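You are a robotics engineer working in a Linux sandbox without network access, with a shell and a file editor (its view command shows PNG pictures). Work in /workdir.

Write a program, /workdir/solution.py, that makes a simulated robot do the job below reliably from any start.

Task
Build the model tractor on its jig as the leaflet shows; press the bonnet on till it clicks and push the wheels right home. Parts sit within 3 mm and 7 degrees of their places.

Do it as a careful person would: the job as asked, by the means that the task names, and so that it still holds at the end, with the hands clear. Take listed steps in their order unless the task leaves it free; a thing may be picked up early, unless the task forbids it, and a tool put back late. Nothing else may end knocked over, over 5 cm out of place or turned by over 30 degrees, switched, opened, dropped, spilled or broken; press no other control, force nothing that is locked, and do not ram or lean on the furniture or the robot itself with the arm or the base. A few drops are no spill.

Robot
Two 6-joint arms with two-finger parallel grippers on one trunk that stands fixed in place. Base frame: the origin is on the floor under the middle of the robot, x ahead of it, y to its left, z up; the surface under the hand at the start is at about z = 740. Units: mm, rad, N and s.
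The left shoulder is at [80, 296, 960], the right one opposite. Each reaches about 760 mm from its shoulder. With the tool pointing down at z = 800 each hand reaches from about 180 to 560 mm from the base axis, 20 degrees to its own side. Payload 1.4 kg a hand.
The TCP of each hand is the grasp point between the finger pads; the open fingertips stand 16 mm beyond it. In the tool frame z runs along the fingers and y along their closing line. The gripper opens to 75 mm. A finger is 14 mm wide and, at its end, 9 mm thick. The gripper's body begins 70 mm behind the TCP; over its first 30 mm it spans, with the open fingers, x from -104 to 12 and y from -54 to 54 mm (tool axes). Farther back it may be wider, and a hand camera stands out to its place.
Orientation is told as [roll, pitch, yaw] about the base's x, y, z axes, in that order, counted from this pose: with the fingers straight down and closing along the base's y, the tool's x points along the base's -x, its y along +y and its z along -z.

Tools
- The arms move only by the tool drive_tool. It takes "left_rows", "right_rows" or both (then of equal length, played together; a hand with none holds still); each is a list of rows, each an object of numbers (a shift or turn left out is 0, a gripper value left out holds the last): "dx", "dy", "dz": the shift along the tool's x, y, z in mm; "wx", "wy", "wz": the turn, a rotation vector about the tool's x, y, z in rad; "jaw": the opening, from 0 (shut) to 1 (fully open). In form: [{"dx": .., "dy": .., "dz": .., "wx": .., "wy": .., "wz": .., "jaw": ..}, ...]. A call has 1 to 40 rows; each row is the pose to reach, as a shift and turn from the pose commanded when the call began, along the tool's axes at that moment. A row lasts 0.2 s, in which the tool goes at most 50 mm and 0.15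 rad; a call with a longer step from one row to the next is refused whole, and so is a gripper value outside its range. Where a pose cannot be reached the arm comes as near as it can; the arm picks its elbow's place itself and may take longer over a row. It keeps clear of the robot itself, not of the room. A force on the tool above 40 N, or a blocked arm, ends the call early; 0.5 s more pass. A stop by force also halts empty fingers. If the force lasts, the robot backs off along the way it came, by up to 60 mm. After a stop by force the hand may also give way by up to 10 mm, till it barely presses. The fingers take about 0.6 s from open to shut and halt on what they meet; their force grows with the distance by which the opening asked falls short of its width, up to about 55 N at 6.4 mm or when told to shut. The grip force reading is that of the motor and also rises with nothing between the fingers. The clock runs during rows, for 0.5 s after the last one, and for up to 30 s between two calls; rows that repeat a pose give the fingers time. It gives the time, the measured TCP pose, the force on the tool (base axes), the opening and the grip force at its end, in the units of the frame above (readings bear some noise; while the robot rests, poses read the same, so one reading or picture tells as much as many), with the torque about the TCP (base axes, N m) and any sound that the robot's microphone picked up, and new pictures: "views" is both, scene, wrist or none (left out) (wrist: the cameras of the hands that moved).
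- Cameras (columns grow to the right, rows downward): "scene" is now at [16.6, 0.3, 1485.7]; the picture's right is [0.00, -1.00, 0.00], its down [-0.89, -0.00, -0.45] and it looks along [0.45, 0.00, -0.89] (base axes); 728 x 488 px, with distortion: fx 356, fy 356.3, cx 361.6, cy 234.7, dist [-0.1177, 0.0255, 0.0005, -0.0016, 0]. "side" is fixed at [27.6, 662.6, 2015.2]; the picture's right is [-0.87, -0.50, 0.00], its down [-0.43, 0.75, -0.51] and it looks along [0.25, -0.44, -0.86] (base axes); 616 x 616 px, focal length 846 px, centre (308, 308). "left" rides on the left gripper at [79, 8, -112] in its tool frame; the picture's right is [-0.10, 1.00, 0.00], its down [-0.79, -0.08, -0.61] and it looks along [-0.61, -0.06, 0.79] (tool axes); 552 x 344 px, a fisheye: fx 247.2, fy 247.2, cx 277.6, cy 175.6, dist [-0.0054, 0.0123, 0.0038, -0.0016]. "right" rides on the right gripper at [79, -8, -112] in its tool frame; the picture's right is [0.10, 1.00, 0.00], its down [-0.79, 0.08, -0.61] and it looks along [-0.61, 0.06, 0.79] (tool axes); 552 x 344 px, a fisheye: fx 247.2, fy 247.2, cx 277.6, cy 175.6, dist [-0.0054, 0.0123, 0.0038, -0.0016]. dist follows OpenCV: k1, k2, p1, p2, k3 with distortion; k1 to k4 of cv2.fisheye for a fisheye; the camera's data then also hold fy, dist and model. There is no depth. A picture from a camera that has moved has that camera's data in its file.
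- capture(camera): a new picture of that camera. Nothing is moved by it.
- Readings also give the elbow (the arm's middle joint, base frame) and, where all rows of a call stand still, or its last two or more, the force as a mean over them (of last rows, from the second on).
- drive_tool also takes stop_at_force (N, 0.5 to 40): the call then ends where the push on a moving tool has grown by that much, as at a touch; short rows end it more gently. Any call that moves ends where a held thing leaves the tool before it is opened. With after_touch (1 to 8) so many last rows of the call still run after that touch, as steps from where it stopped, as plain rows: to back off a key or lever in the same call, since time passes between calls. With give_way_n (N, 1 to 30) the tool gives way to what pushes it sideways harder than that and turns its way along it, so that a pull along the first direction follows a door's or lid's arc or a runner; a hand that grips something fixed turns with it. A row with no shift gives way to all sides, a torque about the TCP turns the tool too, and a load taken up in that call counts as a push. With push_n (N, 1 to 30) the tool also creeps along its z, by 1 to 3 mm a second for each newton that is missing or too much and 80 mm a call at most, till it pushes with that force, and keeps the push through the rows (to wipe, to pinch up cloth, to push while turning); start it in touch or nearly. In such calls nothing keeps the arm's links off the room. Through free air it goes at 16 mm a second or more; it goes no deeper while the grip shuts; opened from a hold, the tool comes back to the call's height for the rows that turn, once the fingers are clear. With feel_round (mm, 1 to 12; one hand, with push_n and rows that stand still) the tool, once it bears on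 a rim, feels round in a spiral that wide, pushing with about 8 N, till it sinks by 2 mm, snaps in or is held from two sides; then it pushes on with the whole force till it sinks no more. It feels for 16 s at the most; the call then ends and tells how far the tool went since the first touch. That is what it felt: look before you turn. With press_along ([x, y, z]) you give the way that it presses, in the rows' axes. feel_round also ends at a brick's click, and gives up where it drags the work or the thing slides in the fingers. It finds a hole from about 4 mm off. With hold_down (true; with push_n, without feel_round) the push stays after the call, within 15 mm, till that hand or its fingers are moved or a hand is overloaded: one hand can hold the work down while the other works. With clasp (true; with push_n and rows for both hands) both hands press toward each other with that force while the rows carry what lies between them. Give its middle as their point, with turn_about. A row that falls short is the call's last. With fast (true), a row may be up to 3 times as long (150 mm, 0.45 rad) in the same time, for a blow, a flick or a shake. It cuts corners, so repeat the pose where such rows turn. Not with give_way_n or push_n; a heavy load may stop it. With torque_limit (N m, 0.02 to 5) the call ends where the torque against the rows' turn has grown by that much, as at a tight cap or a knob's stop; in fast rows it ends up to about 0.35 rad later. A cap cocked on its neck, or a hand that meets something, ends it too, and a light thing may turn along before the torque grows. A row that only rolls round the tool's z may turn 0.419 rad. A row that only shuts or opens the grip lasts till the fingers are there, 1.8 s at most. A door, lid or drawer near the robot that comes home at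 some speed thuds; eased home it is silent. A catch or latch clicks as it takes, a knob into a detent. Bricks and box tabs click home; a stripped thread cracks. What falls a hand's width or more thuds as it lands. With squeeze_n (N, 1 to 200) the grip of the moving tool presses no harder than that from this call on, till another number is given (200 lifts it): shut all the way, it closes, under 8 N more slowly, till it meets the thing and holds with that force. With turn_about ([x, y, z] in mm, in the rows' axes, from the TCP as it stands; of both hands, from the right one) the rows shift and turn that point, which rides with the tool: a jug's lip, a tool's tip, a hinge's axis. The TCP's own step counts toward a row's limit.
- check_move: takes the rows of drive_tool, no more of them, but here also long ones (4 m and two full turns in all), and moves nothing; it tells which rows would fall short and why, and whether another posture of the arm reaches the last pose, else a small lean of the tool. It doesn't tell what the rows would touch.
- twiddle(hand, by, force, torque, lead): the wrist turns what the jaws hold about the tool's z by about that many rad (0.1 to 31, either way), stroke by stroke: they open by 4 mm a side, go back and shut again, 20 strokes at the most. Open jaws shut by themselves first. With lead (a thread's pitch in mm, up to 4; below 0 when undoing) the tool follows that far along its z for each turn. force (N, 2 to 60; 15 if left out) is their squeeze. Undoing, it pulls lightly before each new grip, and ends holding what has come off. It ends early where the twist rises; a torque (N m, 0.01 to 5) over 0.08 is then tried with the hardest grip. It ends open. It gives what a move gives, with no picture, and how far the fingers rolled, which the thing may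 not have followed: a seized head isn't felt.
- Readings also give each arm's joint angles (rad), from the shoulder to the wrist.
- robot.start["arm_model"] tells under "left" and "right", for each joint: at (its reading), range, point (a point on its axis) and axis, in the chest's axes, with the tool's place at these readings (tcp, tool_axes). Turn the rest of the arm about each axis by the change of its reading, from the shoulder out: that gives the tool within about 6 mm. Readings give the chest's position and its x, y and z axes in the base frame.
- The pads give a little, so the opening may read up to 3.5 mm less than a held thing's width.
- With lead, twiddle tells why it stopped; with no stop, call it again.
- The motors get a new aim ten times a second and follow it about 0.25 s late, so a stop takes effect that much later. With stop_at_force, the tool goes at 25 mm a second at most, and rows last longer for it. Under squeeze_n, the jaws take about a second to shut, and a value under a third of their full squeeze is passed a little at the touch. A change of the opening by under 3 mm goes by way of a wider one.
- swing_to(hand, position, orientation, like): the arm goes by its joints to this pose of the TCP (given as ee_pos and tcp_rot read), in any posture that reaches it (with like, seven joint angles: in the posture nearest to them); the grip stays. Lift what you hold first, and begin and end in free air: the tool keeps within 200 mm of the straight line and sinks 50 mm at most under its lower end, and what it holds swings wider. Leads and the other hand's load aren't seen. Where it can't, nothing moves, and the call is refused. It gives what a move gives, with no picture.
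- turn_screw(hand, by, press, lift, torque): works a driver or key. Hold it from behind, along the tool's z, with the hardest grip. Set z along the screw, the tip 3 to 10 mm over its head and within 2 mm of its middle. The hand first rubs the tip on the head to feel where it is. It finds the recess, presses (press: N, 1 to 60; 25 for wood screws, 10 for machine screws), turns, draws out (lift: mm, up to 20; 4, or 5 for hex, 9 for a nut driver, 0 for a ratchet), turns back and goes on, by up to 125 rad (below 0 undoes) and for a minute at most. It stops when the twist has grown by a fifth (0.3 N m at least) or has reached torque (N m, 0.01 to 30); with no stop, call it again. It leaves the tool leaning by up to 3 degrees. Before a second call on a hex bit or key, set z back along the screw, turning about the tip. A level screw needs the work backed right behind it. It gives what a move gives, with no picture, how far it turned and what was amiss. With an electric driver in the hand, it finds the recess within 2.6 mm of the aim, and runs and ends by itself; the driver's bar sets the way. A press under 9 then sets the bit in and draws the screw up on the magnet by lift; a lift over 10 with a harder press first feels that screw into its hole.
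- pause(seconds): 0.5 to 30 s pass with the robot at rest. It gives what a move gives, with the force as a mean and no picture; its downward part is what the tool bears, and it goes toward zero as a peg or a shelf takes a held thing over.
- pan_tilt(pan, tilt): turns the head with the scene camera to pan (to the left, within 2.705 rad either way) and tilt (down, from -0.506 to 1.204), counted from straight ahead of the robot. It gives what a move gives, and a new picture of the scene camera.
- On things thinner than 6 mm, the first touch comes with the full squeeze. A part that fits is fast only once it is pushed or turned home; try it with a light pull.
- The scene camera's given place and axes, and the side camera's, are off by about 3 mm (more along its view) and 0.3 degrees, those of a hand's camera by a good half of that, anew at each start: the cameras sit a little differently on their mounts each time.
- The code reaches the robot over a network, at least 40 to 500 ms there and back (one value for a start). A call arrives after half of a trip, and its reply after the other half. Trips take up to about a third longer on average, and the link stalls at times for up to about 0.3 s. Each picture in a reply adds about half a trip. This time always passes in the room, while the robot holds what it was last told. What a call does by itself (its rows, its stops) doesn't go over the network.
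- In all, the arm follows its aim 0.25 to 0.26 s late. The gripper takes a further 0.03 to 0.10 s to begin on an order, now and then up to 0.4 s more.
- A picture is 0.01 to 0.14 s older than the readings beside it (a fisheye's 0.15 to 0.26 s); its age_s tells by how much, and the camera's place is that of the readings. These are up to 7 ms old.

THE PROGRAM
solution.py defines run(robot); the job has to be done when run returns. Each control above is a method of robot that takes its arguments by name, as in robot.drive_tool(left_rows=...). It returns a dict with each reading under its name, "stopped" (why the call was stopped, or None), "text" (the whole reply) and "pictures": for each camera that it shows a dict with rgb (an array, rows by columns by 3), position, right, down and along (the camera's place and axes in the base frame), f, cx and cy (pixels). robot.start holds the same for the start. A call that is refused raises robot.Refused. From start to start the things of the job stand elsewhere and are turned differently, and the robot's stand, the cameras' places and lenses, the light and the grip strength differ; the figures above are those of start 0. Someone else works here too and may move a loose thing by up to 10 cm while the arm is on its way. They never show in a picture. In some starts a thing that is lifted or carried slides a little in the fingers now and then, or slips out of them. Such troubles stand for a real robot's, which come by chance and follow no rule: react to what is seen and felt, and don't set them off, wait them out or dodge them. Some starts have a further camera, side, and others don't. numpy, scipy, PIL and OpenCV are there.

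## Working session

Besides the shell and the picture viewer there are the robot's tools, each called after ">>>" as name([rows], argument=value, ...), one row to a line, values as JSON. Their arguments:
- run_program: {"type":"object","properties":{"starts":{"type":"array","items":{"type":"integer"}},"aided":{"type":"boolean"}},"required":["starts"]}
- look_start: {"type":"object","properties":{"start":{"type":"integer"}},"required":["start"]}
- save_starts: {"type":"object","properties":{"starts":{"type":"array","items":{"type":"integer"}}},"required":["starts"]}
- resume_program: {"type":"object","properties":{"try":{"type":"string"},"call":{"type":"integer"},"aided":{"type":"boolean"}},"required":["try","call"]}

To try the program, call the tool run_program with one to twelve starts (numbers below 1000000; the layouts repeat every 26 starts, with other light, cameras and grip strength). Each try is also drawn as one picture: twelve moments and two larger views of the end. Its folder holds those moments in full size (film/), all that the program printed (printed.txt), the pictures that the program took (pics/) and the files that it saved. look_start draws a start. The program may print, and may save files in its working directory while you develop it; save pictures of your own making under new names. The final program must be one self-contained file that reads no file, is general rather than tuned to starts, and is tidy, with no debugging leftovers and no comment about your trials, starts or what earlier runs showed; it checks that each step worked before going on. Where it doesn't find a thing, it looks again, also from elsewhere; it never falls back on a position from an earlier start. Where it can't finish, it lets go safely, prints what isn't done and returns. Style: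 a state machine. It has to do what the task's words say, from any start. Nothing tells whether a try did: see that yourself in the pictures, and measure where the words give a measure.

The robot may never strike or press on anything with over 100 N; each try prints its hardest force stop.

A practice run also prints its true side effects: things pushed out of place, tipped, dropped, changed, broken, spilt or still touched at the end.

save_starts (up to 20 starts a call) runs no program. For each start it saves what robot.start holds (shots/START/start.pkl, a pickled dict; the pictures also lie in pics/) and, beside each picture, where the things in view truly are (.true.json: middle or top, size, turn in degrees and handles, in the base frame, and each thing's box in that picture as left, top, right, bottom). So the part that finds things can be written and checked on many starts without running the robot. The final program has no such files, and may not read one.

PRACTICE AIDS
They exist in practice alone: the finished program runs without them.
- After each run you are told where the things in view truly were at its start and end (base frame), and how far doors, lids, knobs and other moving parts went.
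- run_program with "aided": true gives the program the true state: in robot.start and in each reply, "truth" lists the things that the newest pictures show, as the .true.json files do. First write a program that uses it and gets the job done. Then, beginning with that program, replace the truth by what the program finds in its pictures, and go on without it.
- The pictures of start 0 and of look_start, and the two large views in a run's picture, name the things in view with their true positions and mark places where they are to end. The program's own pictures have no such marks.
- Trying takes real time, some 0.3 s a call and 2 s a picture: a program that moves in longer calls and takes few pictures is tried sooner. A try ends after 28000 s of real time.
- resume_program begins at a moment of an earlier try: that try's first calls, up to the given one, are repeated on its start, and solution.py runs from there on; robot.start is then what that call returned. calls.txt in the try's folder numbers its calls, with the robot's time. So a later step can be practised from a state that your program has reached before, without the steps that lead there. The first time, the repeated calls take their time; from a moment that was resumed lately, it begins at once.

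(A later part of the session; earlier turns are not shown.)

```bash
cd /workdir; ls; wc -l src/* dev/*
```

```text
dev
mont.py
pics
runs
shots
solution.py
src
start0
v
      16 src/00_head.py
     120 src/10_geometry.py
      92 src/20_kinematics.py
      72 src/25_calibration.py
     187 src/30_mat.py
     170 src/40_shape.py
      96 src/45_models.py
      22 src/47_slots.py
     146 src/50_sight.py
     186 src/52_search.py
      78 src/55_world.py
     152 src/60_arm.py
     250 src/65_cell.py
     154 src/68_survey.py
     248 src/70_plan.py
     125 src/80_hands.py
     125 src/85_fitting.py
     114 src/90_job.py
     154 dev/80_old.py
      25 dev/a0.py
    1851 dev/cams020.pkl
      24 dev/chassisP.pkl
   22094 dev/colours.pkl
      42 dev/e1.py
      49 dev/e2.py
      48 dev/e3.py
      36 dev/e4.py
      24 dev/e5.py
      34 dev/e6.py
       7 dev/ed.py
      15 dev/g1.py
      12 dev/g2.py
      24 dev/g3.py
      18 dev/g4.py
     429 dev/grip.pkl
      79 dev/hooks.py
      74 dev/lib.py
      19 dev/loc.py
      20 dev/m_chassis.py
      73 dev/m_parts.py
      67 dev/mfit.py
       6 dev/mk.py
      87 dev/old_sight.py
      28 dev/partsP.pkl
      13 dev/r1.py
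      13 dev/r2.py
      19 dev/r3.py
      18 dev/r4.py
      13 dev/r5.py
      12 dev/r6.py
       7 dev/r7.py
      16 dev/r8.py
      17 dev/r9.py
       6 dev/rec_52.pkl
       6 dev/rec_64.pkl
    2826 dev/survey1.pkl
       9 dev/t.py
      12 dev/t1.py
      12 dev/t10.py
      13 dev/t11.py
      14 dev/t12.py
      11 dev/t13.py
       8 dev/t14.py
       8 dev/t15.py
      17 dev/t16.py
      16 dev/t17.py
       7 dev/t18.py
       9 dev/t19.py
      39 dev/t2.py
      11 dev/t20.py
      24 dev/t21.py
      14 dev/t22.py
      14 dev/t23.py
       9 dev/t24.py
      10 dev/t25.py
      10 dev/t3.py
      15 dev/t4.py
      18 dev/t5.py
      34 dev/t6.py
      26 dev/t7.py
      10 dev/t8.py
      13 dev/t9.py
      72 dev/world.py
       6 dev/x.py
   31119 total
```

```bash
cd /workdir; cat src/00_head.py src/10_geometry.py src/45_models.py src/47_slots.py
```

```text
"""Builds the model tractor on its jig, in the order of the leaflet."""
from contextlib import suppress
from copy import copy
from functools import cached_property, lru_cache, partial, reduce
from itertools import count
from types import SimpleNamespace

import cv2
import numpy as np
from scipy import ndimage
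from scipy.sparse.csgraph import shortest_path
from scipy.spatial import ConvexHull
from scipy.spatial.transform import Rotation

PIXEL_ORIGIN = -0.5
FIELD_RANGE = 22.0
# ----------------------------------------------------------------------------------------------
# Poses (4 x 4 matrices, mm) and cameras
# ----------------------------------------------------------------------------------------------
EX, EY, EZ = np.eye(3)
TOOL_DOWN = np.diag([-1.0, 1.0, -1.0])
deg = np.radians


def unit(v):
    v = np.asarray(v, float)
    return v / (np.linalg.norm(v, axis=-1, keepdims=True) + 1e-12)


def size(v):
    return np.linalg.norm(v, axis=-1)


def flip(R):
    return np.swapaxes(R, -1, -2)


def turn(w):
    """Rotation matrices of rotation vectors."""
    w = np.array(w, float)
    return Rotation.from_rotvec(w.reshape(-1, 3)).as_matrix().reshape(w.shape + (3,))


def turn_of(R):
    return Rotation.from_matrix(R[..., :3, :3].reshape(-1, 3, 3)).as_rotvec().reshape(R.shape[:-2] + (3,))


def pose(p=(0, 0, 0), R=np.eye(3)):
    T = np.zeros(np.broadcast_shapes(np.shape(p)[:-1], np.shape(R)[:-2]) + (4, 4))
    T[..., :3, :3], T[..., :3, 3], T[..., 3, 3] = R, p, 1
    return T


def spin(axis, degrees, p=(0, 0, 0)):
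    return pose(p, turn(unit(axis) * deg(degrees)[..., None]))


def inv(T):
    R = flip(T[..., :3, :3])
    return pose(-(R @ T[..., :3, 3:])[..., 0], R)


def apply(T, pts):
    """Points carried by a pose; by a batch of poses, all the points by each."""
    pts = np.asarray(pts, float)
    return pts @ flip(T[..., :3, :3]) + (T[..., None, :3, 3] if pts.ndim > 1 and T.ndim > 2 else T[..., :3, 3])


def nudged(T, d):
    """T shifted by d[:3] and turned by d[3:] about its own origin, both in the outer axes."""
    return pose(T[..., :3, 3] + d[..., :3], turn(d[..., 3:]) @ T[..., :3, :3])


def shifted(T, d):
    return pose(T[..., :3, 3] + d, T[..., :3, :3])


def gap(A, B):
    """The nudge that takes A to B."""
    return np.concatenate([B[..., :3, 3] - A[..., :3, 3], turn_of(B[..., :3, :3] @ flip(A[..., :3, :3]))], -1)


def apart(A, B):
    """Distance (mm) and angle (degrees) between two poses."""
    d = gap(A, B)
    return size(d[..., :3]), np.degrees(size(d[..., 3:]))


def camera_pose(picture):
    axes = np.stack([picture[key] for key in ('right', 'down', 'along')], 1)
    return pose(picture['position'], turn(turn_of(axes)))


class Lens:
    """Maps between camera axes (right, down, along) and pixels."""

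    def __init__(self, picture):
        self.f = np.array([picture['f'], picture.get('fy', picture['f'])], float)
        self.c = np.array([picture['cx'], picture['cy']], float) + PIXEL_ORIGIN
        self.fisheye = picture.get('model') == 'fisheye'
        self.k = np.r_[np.asarray(picture.get('dist', []), float), np.zeros(5)][:5]
        self.height, self.width = picture['rgb'].shape[:2]

    def _bend(self, a):
        k, s = self.k, a * a
        return a * (1 + s * (k[0] + s * (k[1] + s * (k[2] + s * k[3]))))

    def _distort(self, xy):
        k, x, y = self.k, xy[..., 0], xy[..., 1]
        s = np.minimum(x * x + y * y, 3.0)
        g = 1 + s * (k[0] + s * (k[1] + s * k[4]))
        return np.stack([x * g + 2 * k[2] * x * y + k[3] * (s + 2 * x * x),
                         y * g + k[2] * (s + 2 * y * y) + 2 * k[3] * x * y], -1)

    def project(self, p):
        if self.fisheye:
            r = np.hypot(p[..., 0], p[..., 1]) + 1e-9
            a = np.arctan2(r, p[..., 2])
            bent = self._bend(np.minimum(a, 1.3)) + np.maximum(a - 1.3, 0)
            xy = p[..., :2] * (bent / r)[..., None]
        else:
            xy = self._distort(p[..., :2] / np.maximum(p[..., 2:], 1e-3))
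        return xy * self.f + self.c

    def rays(self, uv):
        d = (np.asarray(uv, float) - self.c) / self.f
        if self.fisheye:
            r = np.hypot(d[..., 0], d[..., 1]) + 1e-12
            a = r.copy()
            for _ in range(6):
                a += r - self._bend(a)
            return np.concatenate([d * (np.sin(a) / r)[..., None], np.cos(a)[..., None]], -1)
        xy = d.copy()
        for _ in range(15):
            xy += d - self._distort(xy)
        return unit(np.concatenate([xy, np.ones_like(xy[..., :1])], -1))
# ----------------------------------------------------------------------------------------------
# Models (mm). The chassis lies in the board frame; each part has its axes as on the tractor.
# ----------------------------------------------------------------------------------------------
TABLE_Z, TABLE_FRONT, SIDE_WALL = -10.0, -174.0, -660.0
MIRROR_Y = np.diag([1.0, -1.0, 1.0, 1.0])

CHASSIS = Shape(
    box(pm(14.9), (10.2, 93.7), (38.4, 45.4), 'grey') + box(pm(14.8), (-75.6, 10.2), (38.4, 63.3), 'grey')
    + box(pm(14.85), (-0.6, 8.7), (63.3, 85.6), 'grey') + box(pm(33.7), pm(4.7, 70.05), (27.6, 37.4), 'grey')
    + pocket(0, 80.9, 12.9, 7.0, 1.5, (45.4, 51.5), 'grey') + pocket(0, 39.8, 12.1, 25.2, 1.5, (45.4, 50.6), 'grey')
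    + pocket(0, -56, 7.8, 7.8, 1.6, (63.3, 72.6), 'grey') + box(pm(6.8), (-93.9, -75.6), (39.5, 42.7), 'black')
    + rod(2, (0, -16), 4.7, (63.3, 93.7), 'black', 12) + rod(2, (0, -16), 2.8, (93.7, 105.2), 'black', 12)
    + both_sides(box((14.8, 35.7), pm(11.6, -55), (41.7, 58.4), 'grey')
                 + pocket(28, -55, 2.45, 9.5, 2.2, (58.4, 68.6), 'grey')
                 + box((14.8, 31.8), (-42.6, -4.1), (41.5, 43.5), 'black')
                 + rod(0, (-55, 49.7), 3.5, (35.7, 60), 'steel', 12)
                 + rod(0, (70, 31.7), 2.4, (33.7, 50.1), 'steel', 12)), 2.5)
JIG = Shape(box(pm(11.9), (94.7, 100.8), (0, 43.8), 'wood') + box(pm(14), (44.1, 58), (0, 38), 'wood')
            + box(pm(14), (-70, -50), (0, 38), 'wood')
            + both_sides(box((15.5, 20.9), (44.1, 58), (0, 43.7), 'wood')
                         + box((15.5, 20.9), (-1.8, 7.9), (0, 43.6), 'wood')
                         + box((8.1, 17.8), (-82.9, -76.6), (0, 47.8), 'wood')), 3)
HOLDERS = {'exhaust': [(55, 160, 0)], 'front wheel': [(135, -135, 24.2), (135, -230, 24.2)],
           'rear wheel': [(-80, -190, 41), (20, -250, 41)]}
FIXTURES = [(JIG, pose()), (Shape(rod(2, (0, 0), 7.7, (0, 7.6), 'wood', 12)), pose(HOLDERS['exhaust'][0]))]
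FIXTURES += [(Shape(pocket(0, 0, *half, 4, (0, height), 'wood')), pose((x, y, 0)))
             for half, height, places in (((2.7, 9.8), 8, [(145, 110, 0), (145, 5, 0)]),
                                          ((7.5, 16), 5.5, HOLDERS['front wheel']),
                                          ((12, 27.5), 6, HOLDERS['rear wheel'])) for x, y, _ in places]


def bonnet_solids():
    roof = [(s * x, z) for x, z in ((18.1, 15.7), (15.4, 19.3), (9, 21.6), (3, 22.3)) for s in (-1, 1)]
    top = [(x, y, z) for x, z in roof for y in (-45.9, 42.3)] + [(x, 46.1, 9.9 + 0.37 * z) for x, z in roof]
    top += [(x, y, 14.7) for x in pm(18.1) for y in (-45.9, 46.1)]
    return ([(np.array(top), 'red')] + both_sides(box((16.4, 18.1), (-45.9, 46.1), (0, 14.7), 'red'))
            + box(pm(16.4), (44.1, 46.1), (4.2, 14.7), 'red') + rod(2, (0, -28.8), 3.2, (21.5, 23.7), 'steel', 12)
            + rod(2, (0, 17.1), 6.4, (21.5, 31.6), 'black', 16) + rod(2, (0, 17.1), 3.3, (30, 31.62), 'hole', 12))


def steering_solids():
    a, b = np.arange(21) * np.pi / 10, (np.arange(6) + 0.5) * np.pi / 3
    r, z = 15.3 + 1.6 * np.cos(b), 9.7 + 1.6 * np.sin(b)
    spoke = box(pm(1.3), (-14.2, -6), (9, 10.4), 'steel')
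    return (rod(2, (0, 0), 6.3, (0, 11.75), 'black', 16) + rod(2, (0, 0), 3.3, (-0.02, 11.77), 'hole', 12)
            + loft([np.stack([r * np.cos(t), r * np.sin(t), z], 1) for t in a], 'black')
            + [solid for k in (0, 120, 240) for solid in moved(spoke, spin(EZ, k))])


def mudguard_solids():
    def arc(radius):
        a = np.linspace(-0.7, 0.7, 9)
        return np.stack([radius * np.sin(a), radius * np.cos(a) - 9], 1)

    roof = [[(x, *p) for x in (-1.8, 16.6) for p in pair] for pair in zip(arc(47.3), arc(49.55))]
    return (box(pm(1.85), pm(8.85), (0, 10.4), 'red') + loft(roof, 'red')
            + prism(0, [(-11.9, 10.4), (11.9, 10.4), *arc(48.5)], pm(1.75), 'red'))


def wheel_solids(radius, half, rim, boss, boss_half, bore):
    return (rod(0, (0, 0), radius, pm(half), 'black', 28) + rod(0, (0, 0), rim, pm(half + 0.2), 'cream', 24)
            + rod(0, (0, 0), boss, pm(boss_half), 'cream', 12) + rod(0, (0, 0), bore, pm(boss_half + 0.02), 'hole', 12))


SHAPES = {
    'chassis': CHASSIS,
    'radiator': Shape(box(pm(11.9), pm(5.85), (0, 39.4), 'black') + box(pm(10.4), pm(5.87), (7, 38), 'grille')),
    'engine': Shape(box(pm(10.9), pm(23.8), (0, 21.2), 'green') + box(pm(6.7), pm(21), (21.2, 30.2), 'steel')
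                    + [solid for y in (-15, -5, 5, 15) for solid in rod(0, (y, 15), 2, pm(10.92), 'black', 8)]),
    'bonnet': Shape(bonnet_solids(), 2),
    'exhaust': Shape(rod(2, (0, 0), 2.9, (0, 9.7), 'steel', 12) + rod(2, (0, 0), 5.8, (9.7, 33.4), 'steel', 16)
                     + rod(2, (0, 0), 2.35, (33.4, 51.7), 'black', 12), 1.2),
    'seat': Shape(box(pm(6.85), pm(6.85), (0, 15.3), 'black') + box(pm(13.55), (-12.3, 11.7), (15.3, 18.3), 'yellow')
                  + prism(0, [(-13.7, 18.3), (-9.4, 18.3), (-14.5, 36.5), (-9.4, 36.7)], pm(13.3), 'yellow')),
    'steering wheel': Shape(steering_solids()),
    'mudguard': Shape(mudguard_solids()),
    'front wheel': Shape(wheel_solids(23.1, 5.75, 15.3, 7.3, 6.45, 3.1)),
    'rear wheel': Shape(wheel_solids(41.2, 10.05, 26.7, 7.5, 10.9, 4.1), 2.5),
}

FINGER_SOLIDS = loft([[(x, y, z) for x in (back, 5.9) for y in (inner, outer)] for z, back, inner, outer in (
    (14.5, -5.4, -0.1, 2.4), (2.4, -17, 0, 4.25), (-17.6, -34.2, 1.1, 8.9), (-34.6, -50, 2.2, 16.7),
    (-55.6, -76, 4.1, 24.5), (-64, -76, 4.1, 24.5))], 'robot')
PALM_SOLIDS = (box((-104, 8), pm(47), (-100, -63), 'robot') + rod(2, (-44, 0), 30, (-200, -100), 'robot', 8)
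               + box((-102, -70), pm(30), (-114, -100), 'robot'))
FINGER = Shape(FINGER_SOLIDS + box((-102, -76), (4, 25), (-64, -54), 'robot'), 2.5)
PALM = Shape(PALM_SOLIDS)
FINGER_HULL = Shape([(np.vstack([FINGER.corners, box(pm(7), (0, 9), (-20, 16), '')[0][0]]), 'robot')])
PALM_HULL = Shape(PALM_SOLIDS + box((-10, 62), pm(14), (-122, -104), 'robot')
                  + box((62, 102), pm(24), (-136, -94), 'robot'))
LIMB = Shape([(46 * unit(box(pm(1), pm(1), pm(1), '')[0][0].tolist() + [*np.eye(3), *-np.eye(3)]), 'robot')])


def finger_poses(tool, opening):
    finger = pose(np.multiply.outer(opening, EY / 2))
    return [tool @ finger, tool @ MIRROR_Y @ finger]
# ----------------------------------------------------------------------------------------------
# The leaflet's steps
# ----------------------------------------------------------------------------------------------
def slot(name, place, depth, force=5.0, way_out=EZ, nose=0.0, on='chassis', clicks=False):
    """Where a part belongs on what carries it, how deep it goes in, the push for it, the way that it comes out,
    and how far its leading face lies from its origin."""
    return SimpleNamespace(name=name, kind=name.split(',')[0], place=place, depth=depth, force=force,
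                           way_out=np.asarray(way_out, float), nose=nose, on=on, clicks=clicks)


SIDES = ((1, 'right'), (-1, 'left'))
SLOTS = [
    slot('radiator', pose((0, 80.9, 45.9)), 5.8),
    slot('engine', pose((0, 39.8, 45.9)), 4.9),
    slot('bonnet', pose((0, 44.8, 71.9)), 14, 14, clicks=True),
    slot('exhaust', pose((0, 17.1, 22.0)), 9.6, on='bonnet'),
    slot('seat', pose((0, -56, 63.7)), 9.0),
    slot('steering wheel', pose((0, -16, 93.9)), 11.3),
    *[slot(f'mudguard, {side}', spin(EZ, 90 - 90 * s, (28 * s, -55, 58.7)), 10.0) for s, side in SIDES],
    *[slot(f'front wheel, {side}', pose((40.2 * s, 70, 32)), 16.4, 3, s * EX, 6.5) for s, side in SIDES],
    *[slot(f'rear wheel, {side}', pose((47 * s, -55, 50)), 24.2, 3, s * EX, 10.9) for s, side in SIDES],
]
```

```bash
cd /workdir; cat src/55_world.py src/60_arm.py src/70_plan.py
```

```text
# ----------------------------------------------------------------------------------------------
# The things of the job, and the room that they leave to the arms
# ----------------------------------------------------------------------------------------------
class Thing:
    """A part: at a place of its own, or held by a hand (then grip is its pose in the tool's frame)."""

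    def __init__(self, kind, place=None):
        self.kind, self.shape, self.place = kind, SHAPES[kind], place
        self.hand = self.grip = self.width = self.slot = None
        self.examined = False

    @property
    def pose(self):
        return self.hand.tool @ self.grip if self.hand else self.place

    @property
    def body(self):
        return self.shape, self.pose

    @property
    def middle(self):
        return apply(self.pose, self.shape.middle)

    def hold(self, hand, grip, width):
        self.hand, self.grip, self.width = hand, grip, width

    def forget(self):
        self.place = self.hand = self.grip = self.slot = None
        self.examined = False


def ground_distance(pts):
    return np.minimum(pts[..., 2] - TABLE_Z, np.maximum(beyond_mat(pts) - 2, pts[..., 2]))


def furniture_distance(pts, board):
    """From the leaflet, which stands behind the board, from the wall, and from the robot's own deck."""
    x, y, z = np.moveaxis(pts, -1, 0)
    room = np.minimum(np.maximum(np.maximum(206 + 0.344 * z - 0.94 * x, np.abs(y) - 215), z - 255), y - SIDE_WALL)
    x, y, z = np.moveaxis(pts @ board[:3, :3].T + board[:3, 3], -1, 0)
    return np.minimum(room, np.maximum(np.maximum(x - 160, np.abs(y) - 420), z - 893))


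class Obstacles:
    """Bodies at rest, to be kept clear of."""

    def __init__(self, bodies):
        self.shapes = [shape for shape, _ in bodies]
        self.inverses = inv(np.array([T for _, T in bodies]))
        self.middles = np.array([apply(T, shape.middle) for shape, T in bodies])
        self.lo, self.hi, self.radii = (np.array([getattr(shape, key) for shape in self.shapes])[:, None]
                                        for key in ('lo', 'hi', 'radius'))

    def distance(self, moving, limit=FIELD_RANGE, rough=False):
        """The least distance, up to a limit, for each pose of the moving bodies; rough: of corners only."""
        least = np.full(len(moving[0][1]), limit)
        for shape, poses in moving:
            middles = apply(self.inverses, apply(poses, shape.middle))
            near = size(np.maximum(np.maximum(self.lo - middles, middles - self.hi), 0)) < shape.radius + limit
            if near.any():
                near &= shape.outside(apply(inv(poses), self.middles)).T < self.radii + limit
            for i in np.nonzero(near.any(1))[0]:
                other, close = self.shapes[i], np.nonzero(near[i] & (least > -2))[0]
                ours, theirs = (shape.corners, other.corners) if rough else (shape.skin, other.skin)
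                for first in range(0, len(close), 200):
                    some = close[first:first + 200]
                    there = self.inverses[i] @ poses[some]
                    least[some] = np.minimum.reduce([least[some], other.nearness(there, ours, limit),
                                                     shape.nearness(inv(there), theirs, limit)])
        return least


def hand_bodies(tools, opening, finger=FINGER_HULL, palm=PALM_HULL):
    return [(finger, T) for T in finger_poses(tools, opening)] + [(palm, tools)]


def corners(bodies):
    return np.concatenate([apply(T, shape.corners) for shape, T in bodies], -2)
# ----------------------------------------------------------------------------------------------
# One arm. Its joints are soft and have friction and backlash, so a command has to lead the wanted
# angle by a lag that depends on the way that the joint goes. "Links" are angles past the backlash.
# ----------------------------------------------------------------------------------------------
FULL_OPENING = 75.0


class Setback(Exception):
    """A step could not be done as planned."""


def effort(change):
    """About how far (mm) the hand sweeps in a change of the joint angles."""
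    return size(change * (450, 450, 380, 230, 200, 110))


class Arm:
    FRICTION = np.array([9.0, 21.0, 16.0, 17.0, 15.0, 15.0]) * 1e-3
    SAG = np.array([0.0, -3.0, -5.0, 1.0, 0.0, 0.0]) * 1e-3
    STIFFNESS = np.array([80.0, 80.0, 80.0, 15.0, 6.0, 5.0]) * 1e3

    def __init__(self, start, side):
        self.side, self.sign = side, 1 if side == 'left' else -1
        self.chain = Chain(start, side)
        self.command = read_pose(start, side)
        self.mount = self.read_mount = inv(self.command) @ camera_pose(start['pictures'][side])
        self.lens = Lens(start['pictures'][side])
        self.home = self.chain.ik(spin(EZ, 16 * self.sign, (300, 370 * self.sign, 1110)) @ spin(EY, -30) @ pose(R=TOOL_DOWN))[0]
        self.calibration = Calibration(self.chain, self.mount, pose())
        self.q = self.chain.ik(self.command)[0]
        self.slack, self.trail, self.letdowns, self.errand = np.zeros(6), [self.home], [], None
        self.lags = np.array([self.SAG, self.SAG + self.FRICTION, self.SAG - self.FRICTION])
        self.opening = start[side + '_gripper_width']

    @property
    def links(self):
        return self.q - self.calibration.backlash * self.slack

    @property
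    def tool(self):
        return self.tool_at(self.links)

    def tool_at(self, links):
        return self.calibration.camera(links, 0)[0] @ inv(self.mount)

    def limbs(self, links, tools):
        """Balls that stand for the forearm and the wrist behind true tool poses."""
        read, axes, points = self.chain.frames(links)
        elbow, wrist, motor = points[..., 2, :], points[..., 3, :], points[..., 4, :] + 22 * axes[..., 4, :]
        return [(LIMB, tools @ inv(read) @ pose(p)) for p in [*np.linspace(elbow, wrist, 5), motor]]

    def bodies(self, links=None, opening=None, finger=FINGER_HULL, palm=PALM_HULL):
        links = self.links if links is None else links
        tools = self.tool_at(links)
        return self.limbs(links, tools) + hand_bodies(tools, self.opening if opening is None else opening, finger, palm)

    def links_for(self, tools, rounds=3):
        """Link angles for true tool poses in the board frame, and their margins (rad)."""
        links, margin = self.chain.ik(inv(self.calibration.from_base) @ tools)
        links, margin, tools = links.reshape(-1, 6), np.reshape(margin, -1), np.asarray(tools)
        near = np.nonzero(margin > -0.15)[0]
        for _ in range(rounds if len(near) else 0):
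            error = self.chain.fk(links[near]) @ inv(self.tool_at(links[near]))
            links[near], margin[near] = self.chain.ik(error @ tools.reshape(-1, 4, 4)[near])
        return links.reshape(tools.shape[:-2] + (6,)), margin.reshape(tools.shape[:-2])

    def dislike(self, tools):
        """A price for tool poses like those at which a step has failed."""
        return sum(2.5 * np.exp(-(distance / 40) ** 2 - (angle / 25) ** 2)
                   for distance, angle in (apart(tools, tool) for tool in self.letdowns))

    def read(self, reply, passed=()):
        """Takes in a reading; passed holds the link angles that the arm was led through."""
        q = self.chain.ik(read_pose(reply, self.side))[0]
        self.opening = reply[self.side + '_gripper_width']
        if len(passed):
            steps = np.diff([self.links, *passed], axis=0)
            for step in steps * (np.abs(steps) > 1e-3):
                self.slack = np.clip(self.slack + step / 0.006, -1, 1)
        self.q = q

    def lead(self, ways):
        """By how much the command has to lead joints that go up (1), down (-1) or stay (0)."""
        return self.lags[ways, np.arange(6)]

    def led(self, path):
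        """Commands that lead the joints along a path of link angles."""
        ways = [np.zeros(6, int)]
        for step in np.diff([self.links, *path], axis=0):
            ways.append(np.where(np.abs(step) > 3e-4, np.sign(step), ways[-1]).astype(int))
        return path + self.lead(np.array(ways[1:]))

    def learn_lags(self, ways):
        lag = self.chain.ik(self.command)[0] - self.links
        self.lags[ways, np.arange(6)] += 0.6 * np.clip(lag - self.lead(ways), -0.02, 0.02)

    def bearing(self, point, force):
        """What the commands need on top for the tool to press with a force (N) at a point."""
        _, axes, points = self.chain.frames(self.links)
        to_base = inv(self.calibration.from_base)
        return np.cross(axes, apply(to_base, point) - points) @ (to_base[:3, :3] @ force) / self.STIFFNESS


class Stroke:
    """A short straight move after a run-up of every joint. It ends alike each time, despite their friction."""

    RUN_UP = np.array([16.0, 25.0, 25.0, 30.0, 30.0, 30.0]) * 1e-3

    def __init__(self, arm, goal, way_out, length):
        line, margin = arm.links_for(shifted(goal, np.outer(np.linspace(length, 0, round(length / 5.3) + 1), way_out)))
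        if margin.min() < 0.03:
            raise Setback(f'the {arm.side} hand is at the end of its reach')
        self.arm, self.goal, self.ways = arm, goal, np.where(line[-1] > line[0], 1, -1)
        run_up = -self.ways * np.maximum(self.RUN_UP - np.abs(line[-1] - line[0]), 0)
        self.start, self.path = line[0], np.vstack([line[0] + np.outer((1, 1, 0.6, 0.2), run_up), line, line[-1], line[-1]])
        self.lags = arm.lead(np.outer([-1, -1] + [1] * (len(self.path) - 2), self.ways))

    def rows(self, aim):
        """Link angles and commands, first for the way back to the start, then for the stroke to end at the aim."""
        change = np.diff(self.arm.links_for(np.array([self.goal, aim]))[0], axis=0)
        links, start = self.arm.links, self.start + change[0]
        back = np.linspace(links, start, 2 + int(apart(*self.arm.chain.fk([links, start]))[0] / 6))[1:]
        return np.vstack([back, self.path + change]), np.vstack([self.arm.led(back), self.path + self.lags + change])


def paced(arm, path, step):
    """Link angles for rows along a path, at most step mm (or a matching turn) each, slowing at the end."""
    path = np.array([arm.links, *path])
    path = np.vstack([np.linspace(a, b, 1 + int(np.abs(a - b).max() / 0.05), endpoint=False)
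                      for a, b in zip(path, path[1:])] + [path[-1]])
    tools = arm.chain.fk(path)
    distance, angle = apart(tools[:-1], tools[1:])
    gone = np.r_[0, np.cumsum(np.maximum(distance, 6 * angle) / step + 1e-9)]
    share = np.linspace(0, 1, int(1.3 * gone[-1]) + 3)[1:]
    share = 0.4 * share + 0.6 * share ** 2 * (3 - 2 * share)
    return np.stack([np.interp(share * gone[-1], gone, column) for column in path.T], 1)


def as_rows(start, poses):
    steps = inv(start) @ np.array(poses)
    return [dict(zip(('dx', 'dy', 'dz', 'wx', 'wy', 'wz'), map(float, row)))
            for row in np.hstack([steps[:, :3, 3], turn_of(steps)])]


def within_row_limits(start, poses):
    out = []
    for T in poses:
        d = gap(start, T)
        count = int(max(size(d[:3]) / 46, size(d[3:]) / 0.14)) + 1
        out += [nudged(start, d * (i + 1) / count) for i in range(count)]
        start = T
    return out
# ----------------------------------------------------------------------------------------------
# Grasps, and the order of grasps that takes a part from where it is to its slot
# ----------------------------------------------------------------------------------------------
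def roof_pinch(degrees, x, line, width, price):
    """A pinch on a mudguard's roof, at some angle from its top."""
    R = spin(EX, degrees)[:3, :3]
    return R @ (x, 0, 48.4 if line is EZ else 45) - 9 * EZ, R @ line, width, price


# Where the pads may meet a part: the point between them, the closing line, the width, and a price.
PINCHES = {
    'engine': [((0, 0, 16), EX, 21.8, 0), ((0, 10, 16), EX, 21.8, 0.3), ((0, 0, 14), EY, 47.6, 0.2)],
    'radiator': [((0, 0, 29), EX, 23.8, 0), ((0, 0, 31), EY, 11.7, 0.2), ((0, 0, 20), EX, 23.8, 0.2),
                 ((0, 0, 9), EY, 11.7, 0.4)],
    'bonnet': [((0, y, 11), EX, 36.2, abs(y) / 50) for y in (0, -18, 18)],
    'exhaust': [((0, 0, 27), EX, 11.6, 0), ((0, 0, 17), EX, 11.6, 0.4)],
    'seat': [((0, -7, 23), EX, 27.1, 0), ((0, -11.5, 31), EY, 4.8, 0.8), ((0, -1, 19), EY, 25.4, 1.0),
             ((0, 0, 7), EX, 13.7, 0.3), ((0, 0, 7), EY, 13.7, 0.3)],
    'steering wheel': [((0, 0, 9.7), swung(EZ, deg(a), EX), 33.8, 0) for a in (0, 15, 30, 45)],
    'mudguard': [((7.4, 0, 28), EY, 63.8, 0), ((0, 0, 10), EX, 3.6, 0.3)]
    + [roof_pinch(a, 7.4, EX, 18.4, 0.2 + abs(a) / 60) for a in (0, -25, 25)]
    + [roof_pinch(a, 10, EZ, 2.6, 0.4 + abs(a) / 60) for a in (0, -25, 25)],
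    'front wheel': [((0, 0, 0), EY, 46.2, 0), ((0, 0, 16), EX, 11.9, 0.2)],
    'rear wheel': [((0, 0, 32), EX, 20.5, 0)],
}
BACK_OFF = 42.0
LIFT, HOVER = 25.0, 21.0
SPARE_TO_TAKE, SPARE_TO_LEAVE = 14.0, 8.0
REGRASP_PRICE = 3.0


def open_for(width, spare=SPARE_TO_TAKE):
    return np.minimum(width + spare, FULL_OPENING)


@lru_cache
def grasps(kind):
    """Tool poses in the part's frame that hold it, with their widths and prices."""
    rows = []
    for point, line, width, price in PINCHES[kind]:
        for fingers in swung(line, deg(np.arange(0, 360, 10)), unit(np.cross(line, EY if abs(line[0]) > 0.99 else EX))):
            for y in (line, -line):
                R = np.stack([np.cross(y, fingers), y, fingers], 1)
                rows += [(pose(point - depth * fingers, R), width, price + extra) for depth, extra in ((6, 0), (11, 0.4))]
    tools, widths, prices = map(np.array, zip(*rows))
    part = Obstacles([(SHAPES[kind], pose())])
    good = (part.distance(hand_bodies(tools, open_for(widths)), 6.0) > 3) & (part.distance(hand_bodies(backed(tools), 0), 6.0) > 3)
    return SimpleNamespace(tools=tools[good], widths=widths[good], prices=prices[good])


def backed(tools, distance=BACK_OFF):
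    return tools @ pose(-distance * EZ)


def shortfall(value, good, least):
    return np.where(value < least, np.inf, (np.maximum(good - value, 0) / (good - least)) ** 2)


class Choices:
    """What each grasp costs an arm with a part at some sites, for each turn that leaves the part as it is.

    The prices begin as lower bounds; the room round the hand is checked only at sites that are asked about."""

    def __init__(self, cell, arm, thing, sites, some, way_out, spare, overshoot):
        self.cell, self.arm, self.obstacles = cell, arm, Obstacles(cell.bodies(thing))
        self.way_out, self.way_on = way_out, -overshoot * unit(way_out)
        self.places = sites[:, None] @ symmetries(thing.kind)
        self.some, self.openings = some, open_for(some.widths, spare)
        self.prices = np.full(self.places.shape[:2] + some.widths.shape, np.inf)
        which = np.nonzero(self.places[:, :, 2, :3] @ some.tools[:, :3, 2].T < 0.2)
        tools = self.tools(*which)
        near = arm.chain.ik(cell.board @ tools)[1] > 0
        which, tools = tuple(index[near] for index in which), tools[near]
        if len(tools):
            ground = ground_distance(corners(hand_bodies(tools, self.openings[which[2]], FINGER, PALM))).min(-1)
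            self.prices[which] = shortfall(ground, 3.0, -0.5) + 0.8 * np.maximum(tools[:, 2, 2] + 0.7, 0) + arm.dislike(tools)
        self.exact, self.least = np.isinf(self.prices), self.prices.min(1)

    def tools(self, site, turns, grasp):
        return self.places[site, turns] @ self.some.tools[grasp]

    def best_place(self, site, grasp):
        return self.places[site, self.prices[site, :, grasp].argmin()]

    def check(self, site):
        """Makes the least prices at a site exact; tells whether any was not."""
        prices, exact = self.prices[site], self.exact[site]
        for rounds in count():
            which = np.nonzero(~exact[prices.argmin(0), np.arange(prices.shape[1])])[0]
            if len(which) == 0:
                self.least[site] = prices.min(0)
                return rounds > 0
            turns = prices[:, which].argmin(0)
            tools, openings = self.tools(site, turns, which), self.openings[which]
            ends = np.stack([tools, backed(tools), shifted(tools, self.way_out), shifted(tools, self.way_on)])
            links, margin = self.arm.links_for(ends, 1)
            bulk = corners(self.arm.limbs(links[:3], ends[:3]) + [(PALM_HULL, ends[:3])])
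            whole = np.concatenate([bulk, corners(hand_bodies(ends[:3], openings)[:2])], -2)
            extra = shortfall(margin.min(0), 0.2, 0.06) + shortfall(ground_distance(bulk).min((0, 2)), 15, 5)
            extra += shortfall(furniture_distance(whole, self.cell.board).min((0, 2)), 15, 2)
            for passed in (tools, backed(tools, BACK_OFF / 2), backed(tools), shifted(tools, self.way_out)):
                good = np.isfinite(extra)
                extra[good] += shortfall(self.obstacles.distance(hand_bodies(passed[good], openings[good]), 6.0), 6.0, 0.5) / 2
            prices[turns, which] += extra
            exact[turns, which] = True


class Meetings:
    """What it costs to pass a part in the air from each grasp of one arm to each grasp of the other."""

    def __init__(self, cell, giver, thing, some):
        self.cell, self.giver, self.taker, self.some = cell, giver, cell.other(giver), some
        turns = symmetries(thing.kind)
        self.turns = turns[::max(1, len(turns) // 16)]
        self.onward = (self.turns[:, None] @ some.tools).reshape(-1, 4, 4)
        facing = (some.tools[:, :3, 2] @ self.onward[:, :3, 2].T).astype(np.float32)
        self.prices = REGRASP_PRICE + shortfall(-facing, 0.0, -0.5).astype(np.float32)
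        self.exact, self.spots = np.isinf(self.prices), {}

    @cached_property
    def held_out(self):
        """Tool poses (base frame) in which the giver can hold a part out between the arms."""
        draw, n = self.cell.random.uniform, 4000
        tools = pose(np.stack([draw(300, 430, n), draw(-90, 90, n), draw(930, 1030, n)], 1),
                     Rotation.random(n, random_state=1).as_matrix())
        tools = tools[(self.giver.chain.ik(tools)[1] > 0.25) & (tools[:, 2, 2] < 0.2)][:250]
        return tools[self.prices_for(self.giver, tools) < 1]

    def prices_for(self, arm, tools):
        margin = np.minimum(*(arm.chain.ik(T)[1] for T in (tools, backed(tools, 50))))
        prices = shortfall(margin, 0.3, 0.1) + 0.5 * np.maximum(tools[..., 2, 2] + 0.5, 0)
        good = np.isfinite(prices)
        if good.any():
            tools = inv(self.cell.board) @ tools[good]
            pts = corners([(PALM_HULL, tools), (PALM_HULL, backed(tools, 50))])
            prices[good] += (shortfall(furniture_distance(pts, self.cell.board).min(-1), 40, 20) + arm.dislike(tools)
                             + shortfall(pts[..., 2].min(-1), 150, 125))
        return prices

    def check(self, gives, takes):
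        """Makes the prices of these pairs of grasps exact."""
        widths = self.some.widths
        for give in np.unique(gives):
            some = takes[gives == give]
            tools, openings = inv(self.some.tools[give]) @ self.onward[some], open_for(widths[some % len(widths)])
            extra = np.zeros(len(some))
            for opening, ours, theirs in ((widths[give], 0, 0), (widths[give], 0, 15), (open_for(widths[give]), 0, 0),
                                          (open_for(widths[give]), 15, 0)):
                good, hand = np.isfinite(extra), Obstacles(hand_bodies(backed(pose(), ours), opening))
                near = hand.distance(hand_bodies(backed(tools[good], theirs), openings[good]), 10.0)
                extra[good] += shortfall(near, 10.0, 4.0) / 3
            for i in np.nonzero(np.isfinite(extra))[0]:
                prices = self.prices_for(self.taker, self.held_out @ tools[i])
                extra[i] += prices.min()
                self.spots[give, some[i]] = inv(self.cell.board) @ self.held_out[prices.argmin()]
            self.prices[give, some] += extra
            self.exact[give, some] = True


class Plan:
    """The cheapest way for a part into a slot, by at most two changes of grasp; step is what to do first."""

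    def __init__(self, cell, thing, slot):
        self.cell, self.thing, self.some = cell, thing, grasps(thing.kind)
        if thing.hand:
            self.some = SimpleNamespace(tools=np.concatenate([[inv(thing.grip)], self.some.tools]),
                                        widths=np.r_[thing.width, self.some.widths], prices=np.r_[np.inf, self.some.prices])
        place, way_out = cell.slot_pose(slot)
        self.fits = self.choices(place[None], way_out * (slot.depth + HOVER), SPARE_TO_LEAVE, 8)
        self.entry = np.full((2, len(self.some.tools)), np.inf)
        if thing.hand:
            self.entry[cell.arms.index(thing.hand), 0] = 0
        else:
            self.picks = self.choices(thing.place[None])
            for a, choices in enumerate(self.picks):
                choices.check(0)
                self.entry[a] = choices.least[0] + self.some.prices
        for choices in self.fits:
            choices.check(0)
        self.price, self.step = self.solve(0)
        for _ in range(80 if self.price > REGRASP_PRICE + 0.5 else 0):
            solved = self.solve(2)
            if solved:
                self.price, self.step = solved
                break

    def choices(self, sites, way_out=EZ * LIFT, spare=SPARE_TO_TAKE, overshoot=8.0):
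        return [Choices(self.cell, arm, self.thing, sites, self.some, way_out, spare, overshoot) for arm in self.cell.arms]

    @cached_property
    def meetings(self):
        return [Meetings(self.cell, arm, self.thing, self.some) for arm in self.cell.arms]

    @cached_property
    def stations(self):
        """The choices at free spots of the mat, with the part set down in each way; and each such site's price."""
        shape, spots = self.thing.shape, np.mgrid[-85:110:15, -265:270:15, 15:16].reshape(3, -1).T.astype(float)
        room = np.min([other.outside(apply(inv(T), spots)) for other, T in self.cell.bodies(self.thing)], 0)
        room = np.minimum(room - shape.radius, 60) * (beyond_mat(spots) < -shape.radius - 3)
        spots = [spots[np.argmax(room - size(spots[:, :2] - wish) / 6)] for wish in ((-40, 210), (-80, 0), (20, -150))]
        ways = [(R, steadiness) for steadiness, R in rests(self.thing.kind) if steadiness > 9 and self.thing.kind not in HOLDERS]
        sites = [pose(spot) @ T @ pose(R=R) @ pose(-shape.middle) for spot in spots for R, _ in ways for T in turns_about(EZ, 8)]
        prices = [REGRASP_PRICE + 10 / steadiness for _ in spots for _, steadiness in ways for _ in range(8)]
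        return self.choices(set_down(shape, np.array(sites or [pose()]))), np.array(prices or [np.inf])

    def solve(self, changes):
        """The price and the first step; None if a lower bound on the way had to be made exact."""
        arms, some = self.cell.arms, self.some
        values, options = [np.array([choices.least[0] for choices in self.fits])], []
        for _ in range(changes):
            (stations, site_prices), onward = self.stations, values[-1] + some.prices
            from_site = site_prices + np.min([(stations[a].least + onward[a]).min(1) for a in (0, 1)], 0)
            by_site = [choices.least + from_site[:, None] for choices in stations]
            by_hand = [meetings.prices + np.tile(onward[1 - a], len(meetings.turns)).astype(np.float32)
                       for a, meetings in enumerate(self.meetings)]
            options.append((by_site, by_hand))
            values.append(np.array([np.minimum.reduce([values[0][a], by_site[a].min(0), by_hand[a].min(1)]) for a in (0, 1)]))
        entry, price, steps = self.entry, (self.entry + values[-1]).min(), []
        while np.isfinite(price):
            a, g = np.unravel_index((entry + values[-1]).argmin(), entry.shape)
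            if not steps and not self.thing.hand:
                steps.append(SimpleNamespace(kind='take', arm=arms[a], place=self.picks[a].best_place(0, g),
                                             grasp=some.tools[g], width=some.widths[g]))
            if values[0][a, g] <= values.pop()[a, g] if len(values) > 1 else True:
                steps.append(SimpleNamespace(kind='insert', arm=arms[a], place=self.fits[a].best_place(0, g)))
                note('  plan %.1f' % price, *[f'{step.kind}/{step.arm.side}' for step in steps])
                return price, steps[0]
            by_site, by_hand = options.pop()
            if by_site[a][:, g].min() <= by_hand[a][g].min():
                stations, site = self.stations[0], by_site[a][:, g].argmin()
                if any([choices.check(site) for choices in stations]):
                    return None
                steps.append(SimpleNamespace(kind='put_down', arm=arms[a], place=stations[a].best_place(site, g)))
                entry = np.array([choices.least[site] + some.prices for choices in stations])
            else:
                meetings, taken = self.meetings[a], by_hand[a][g].argmin()
                if not meetings.exact[g, taken]:
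                    totals = np.where(meetings.exact, np.inf, by_hand[a] + entry[a][:, None].astype(np.float32))
                    rows = np.argsort(totals.min(1))[:4]
                    best = np.argsort(totals[rows], 1)[:, :50]
                    finite = np.isfinite(np.take_along_axis(totals[rows], best, 1))
                    meetings.check(rows[np.nonzero(finite)[0]], best[finite])
                    return None
                steps.append(SimpleNamespace(kind='hand_over', arm=arms[a], tool=meetings.spots[g, taken],
                                             grasp=meetings.onward[taken], width=some.widths[taken % len(some.widths)]))
                entry = np.full(entry.shape, np.inf)
                entry[1 - a, taken % len(some.widths)] = 0
        return np.inf, None
```

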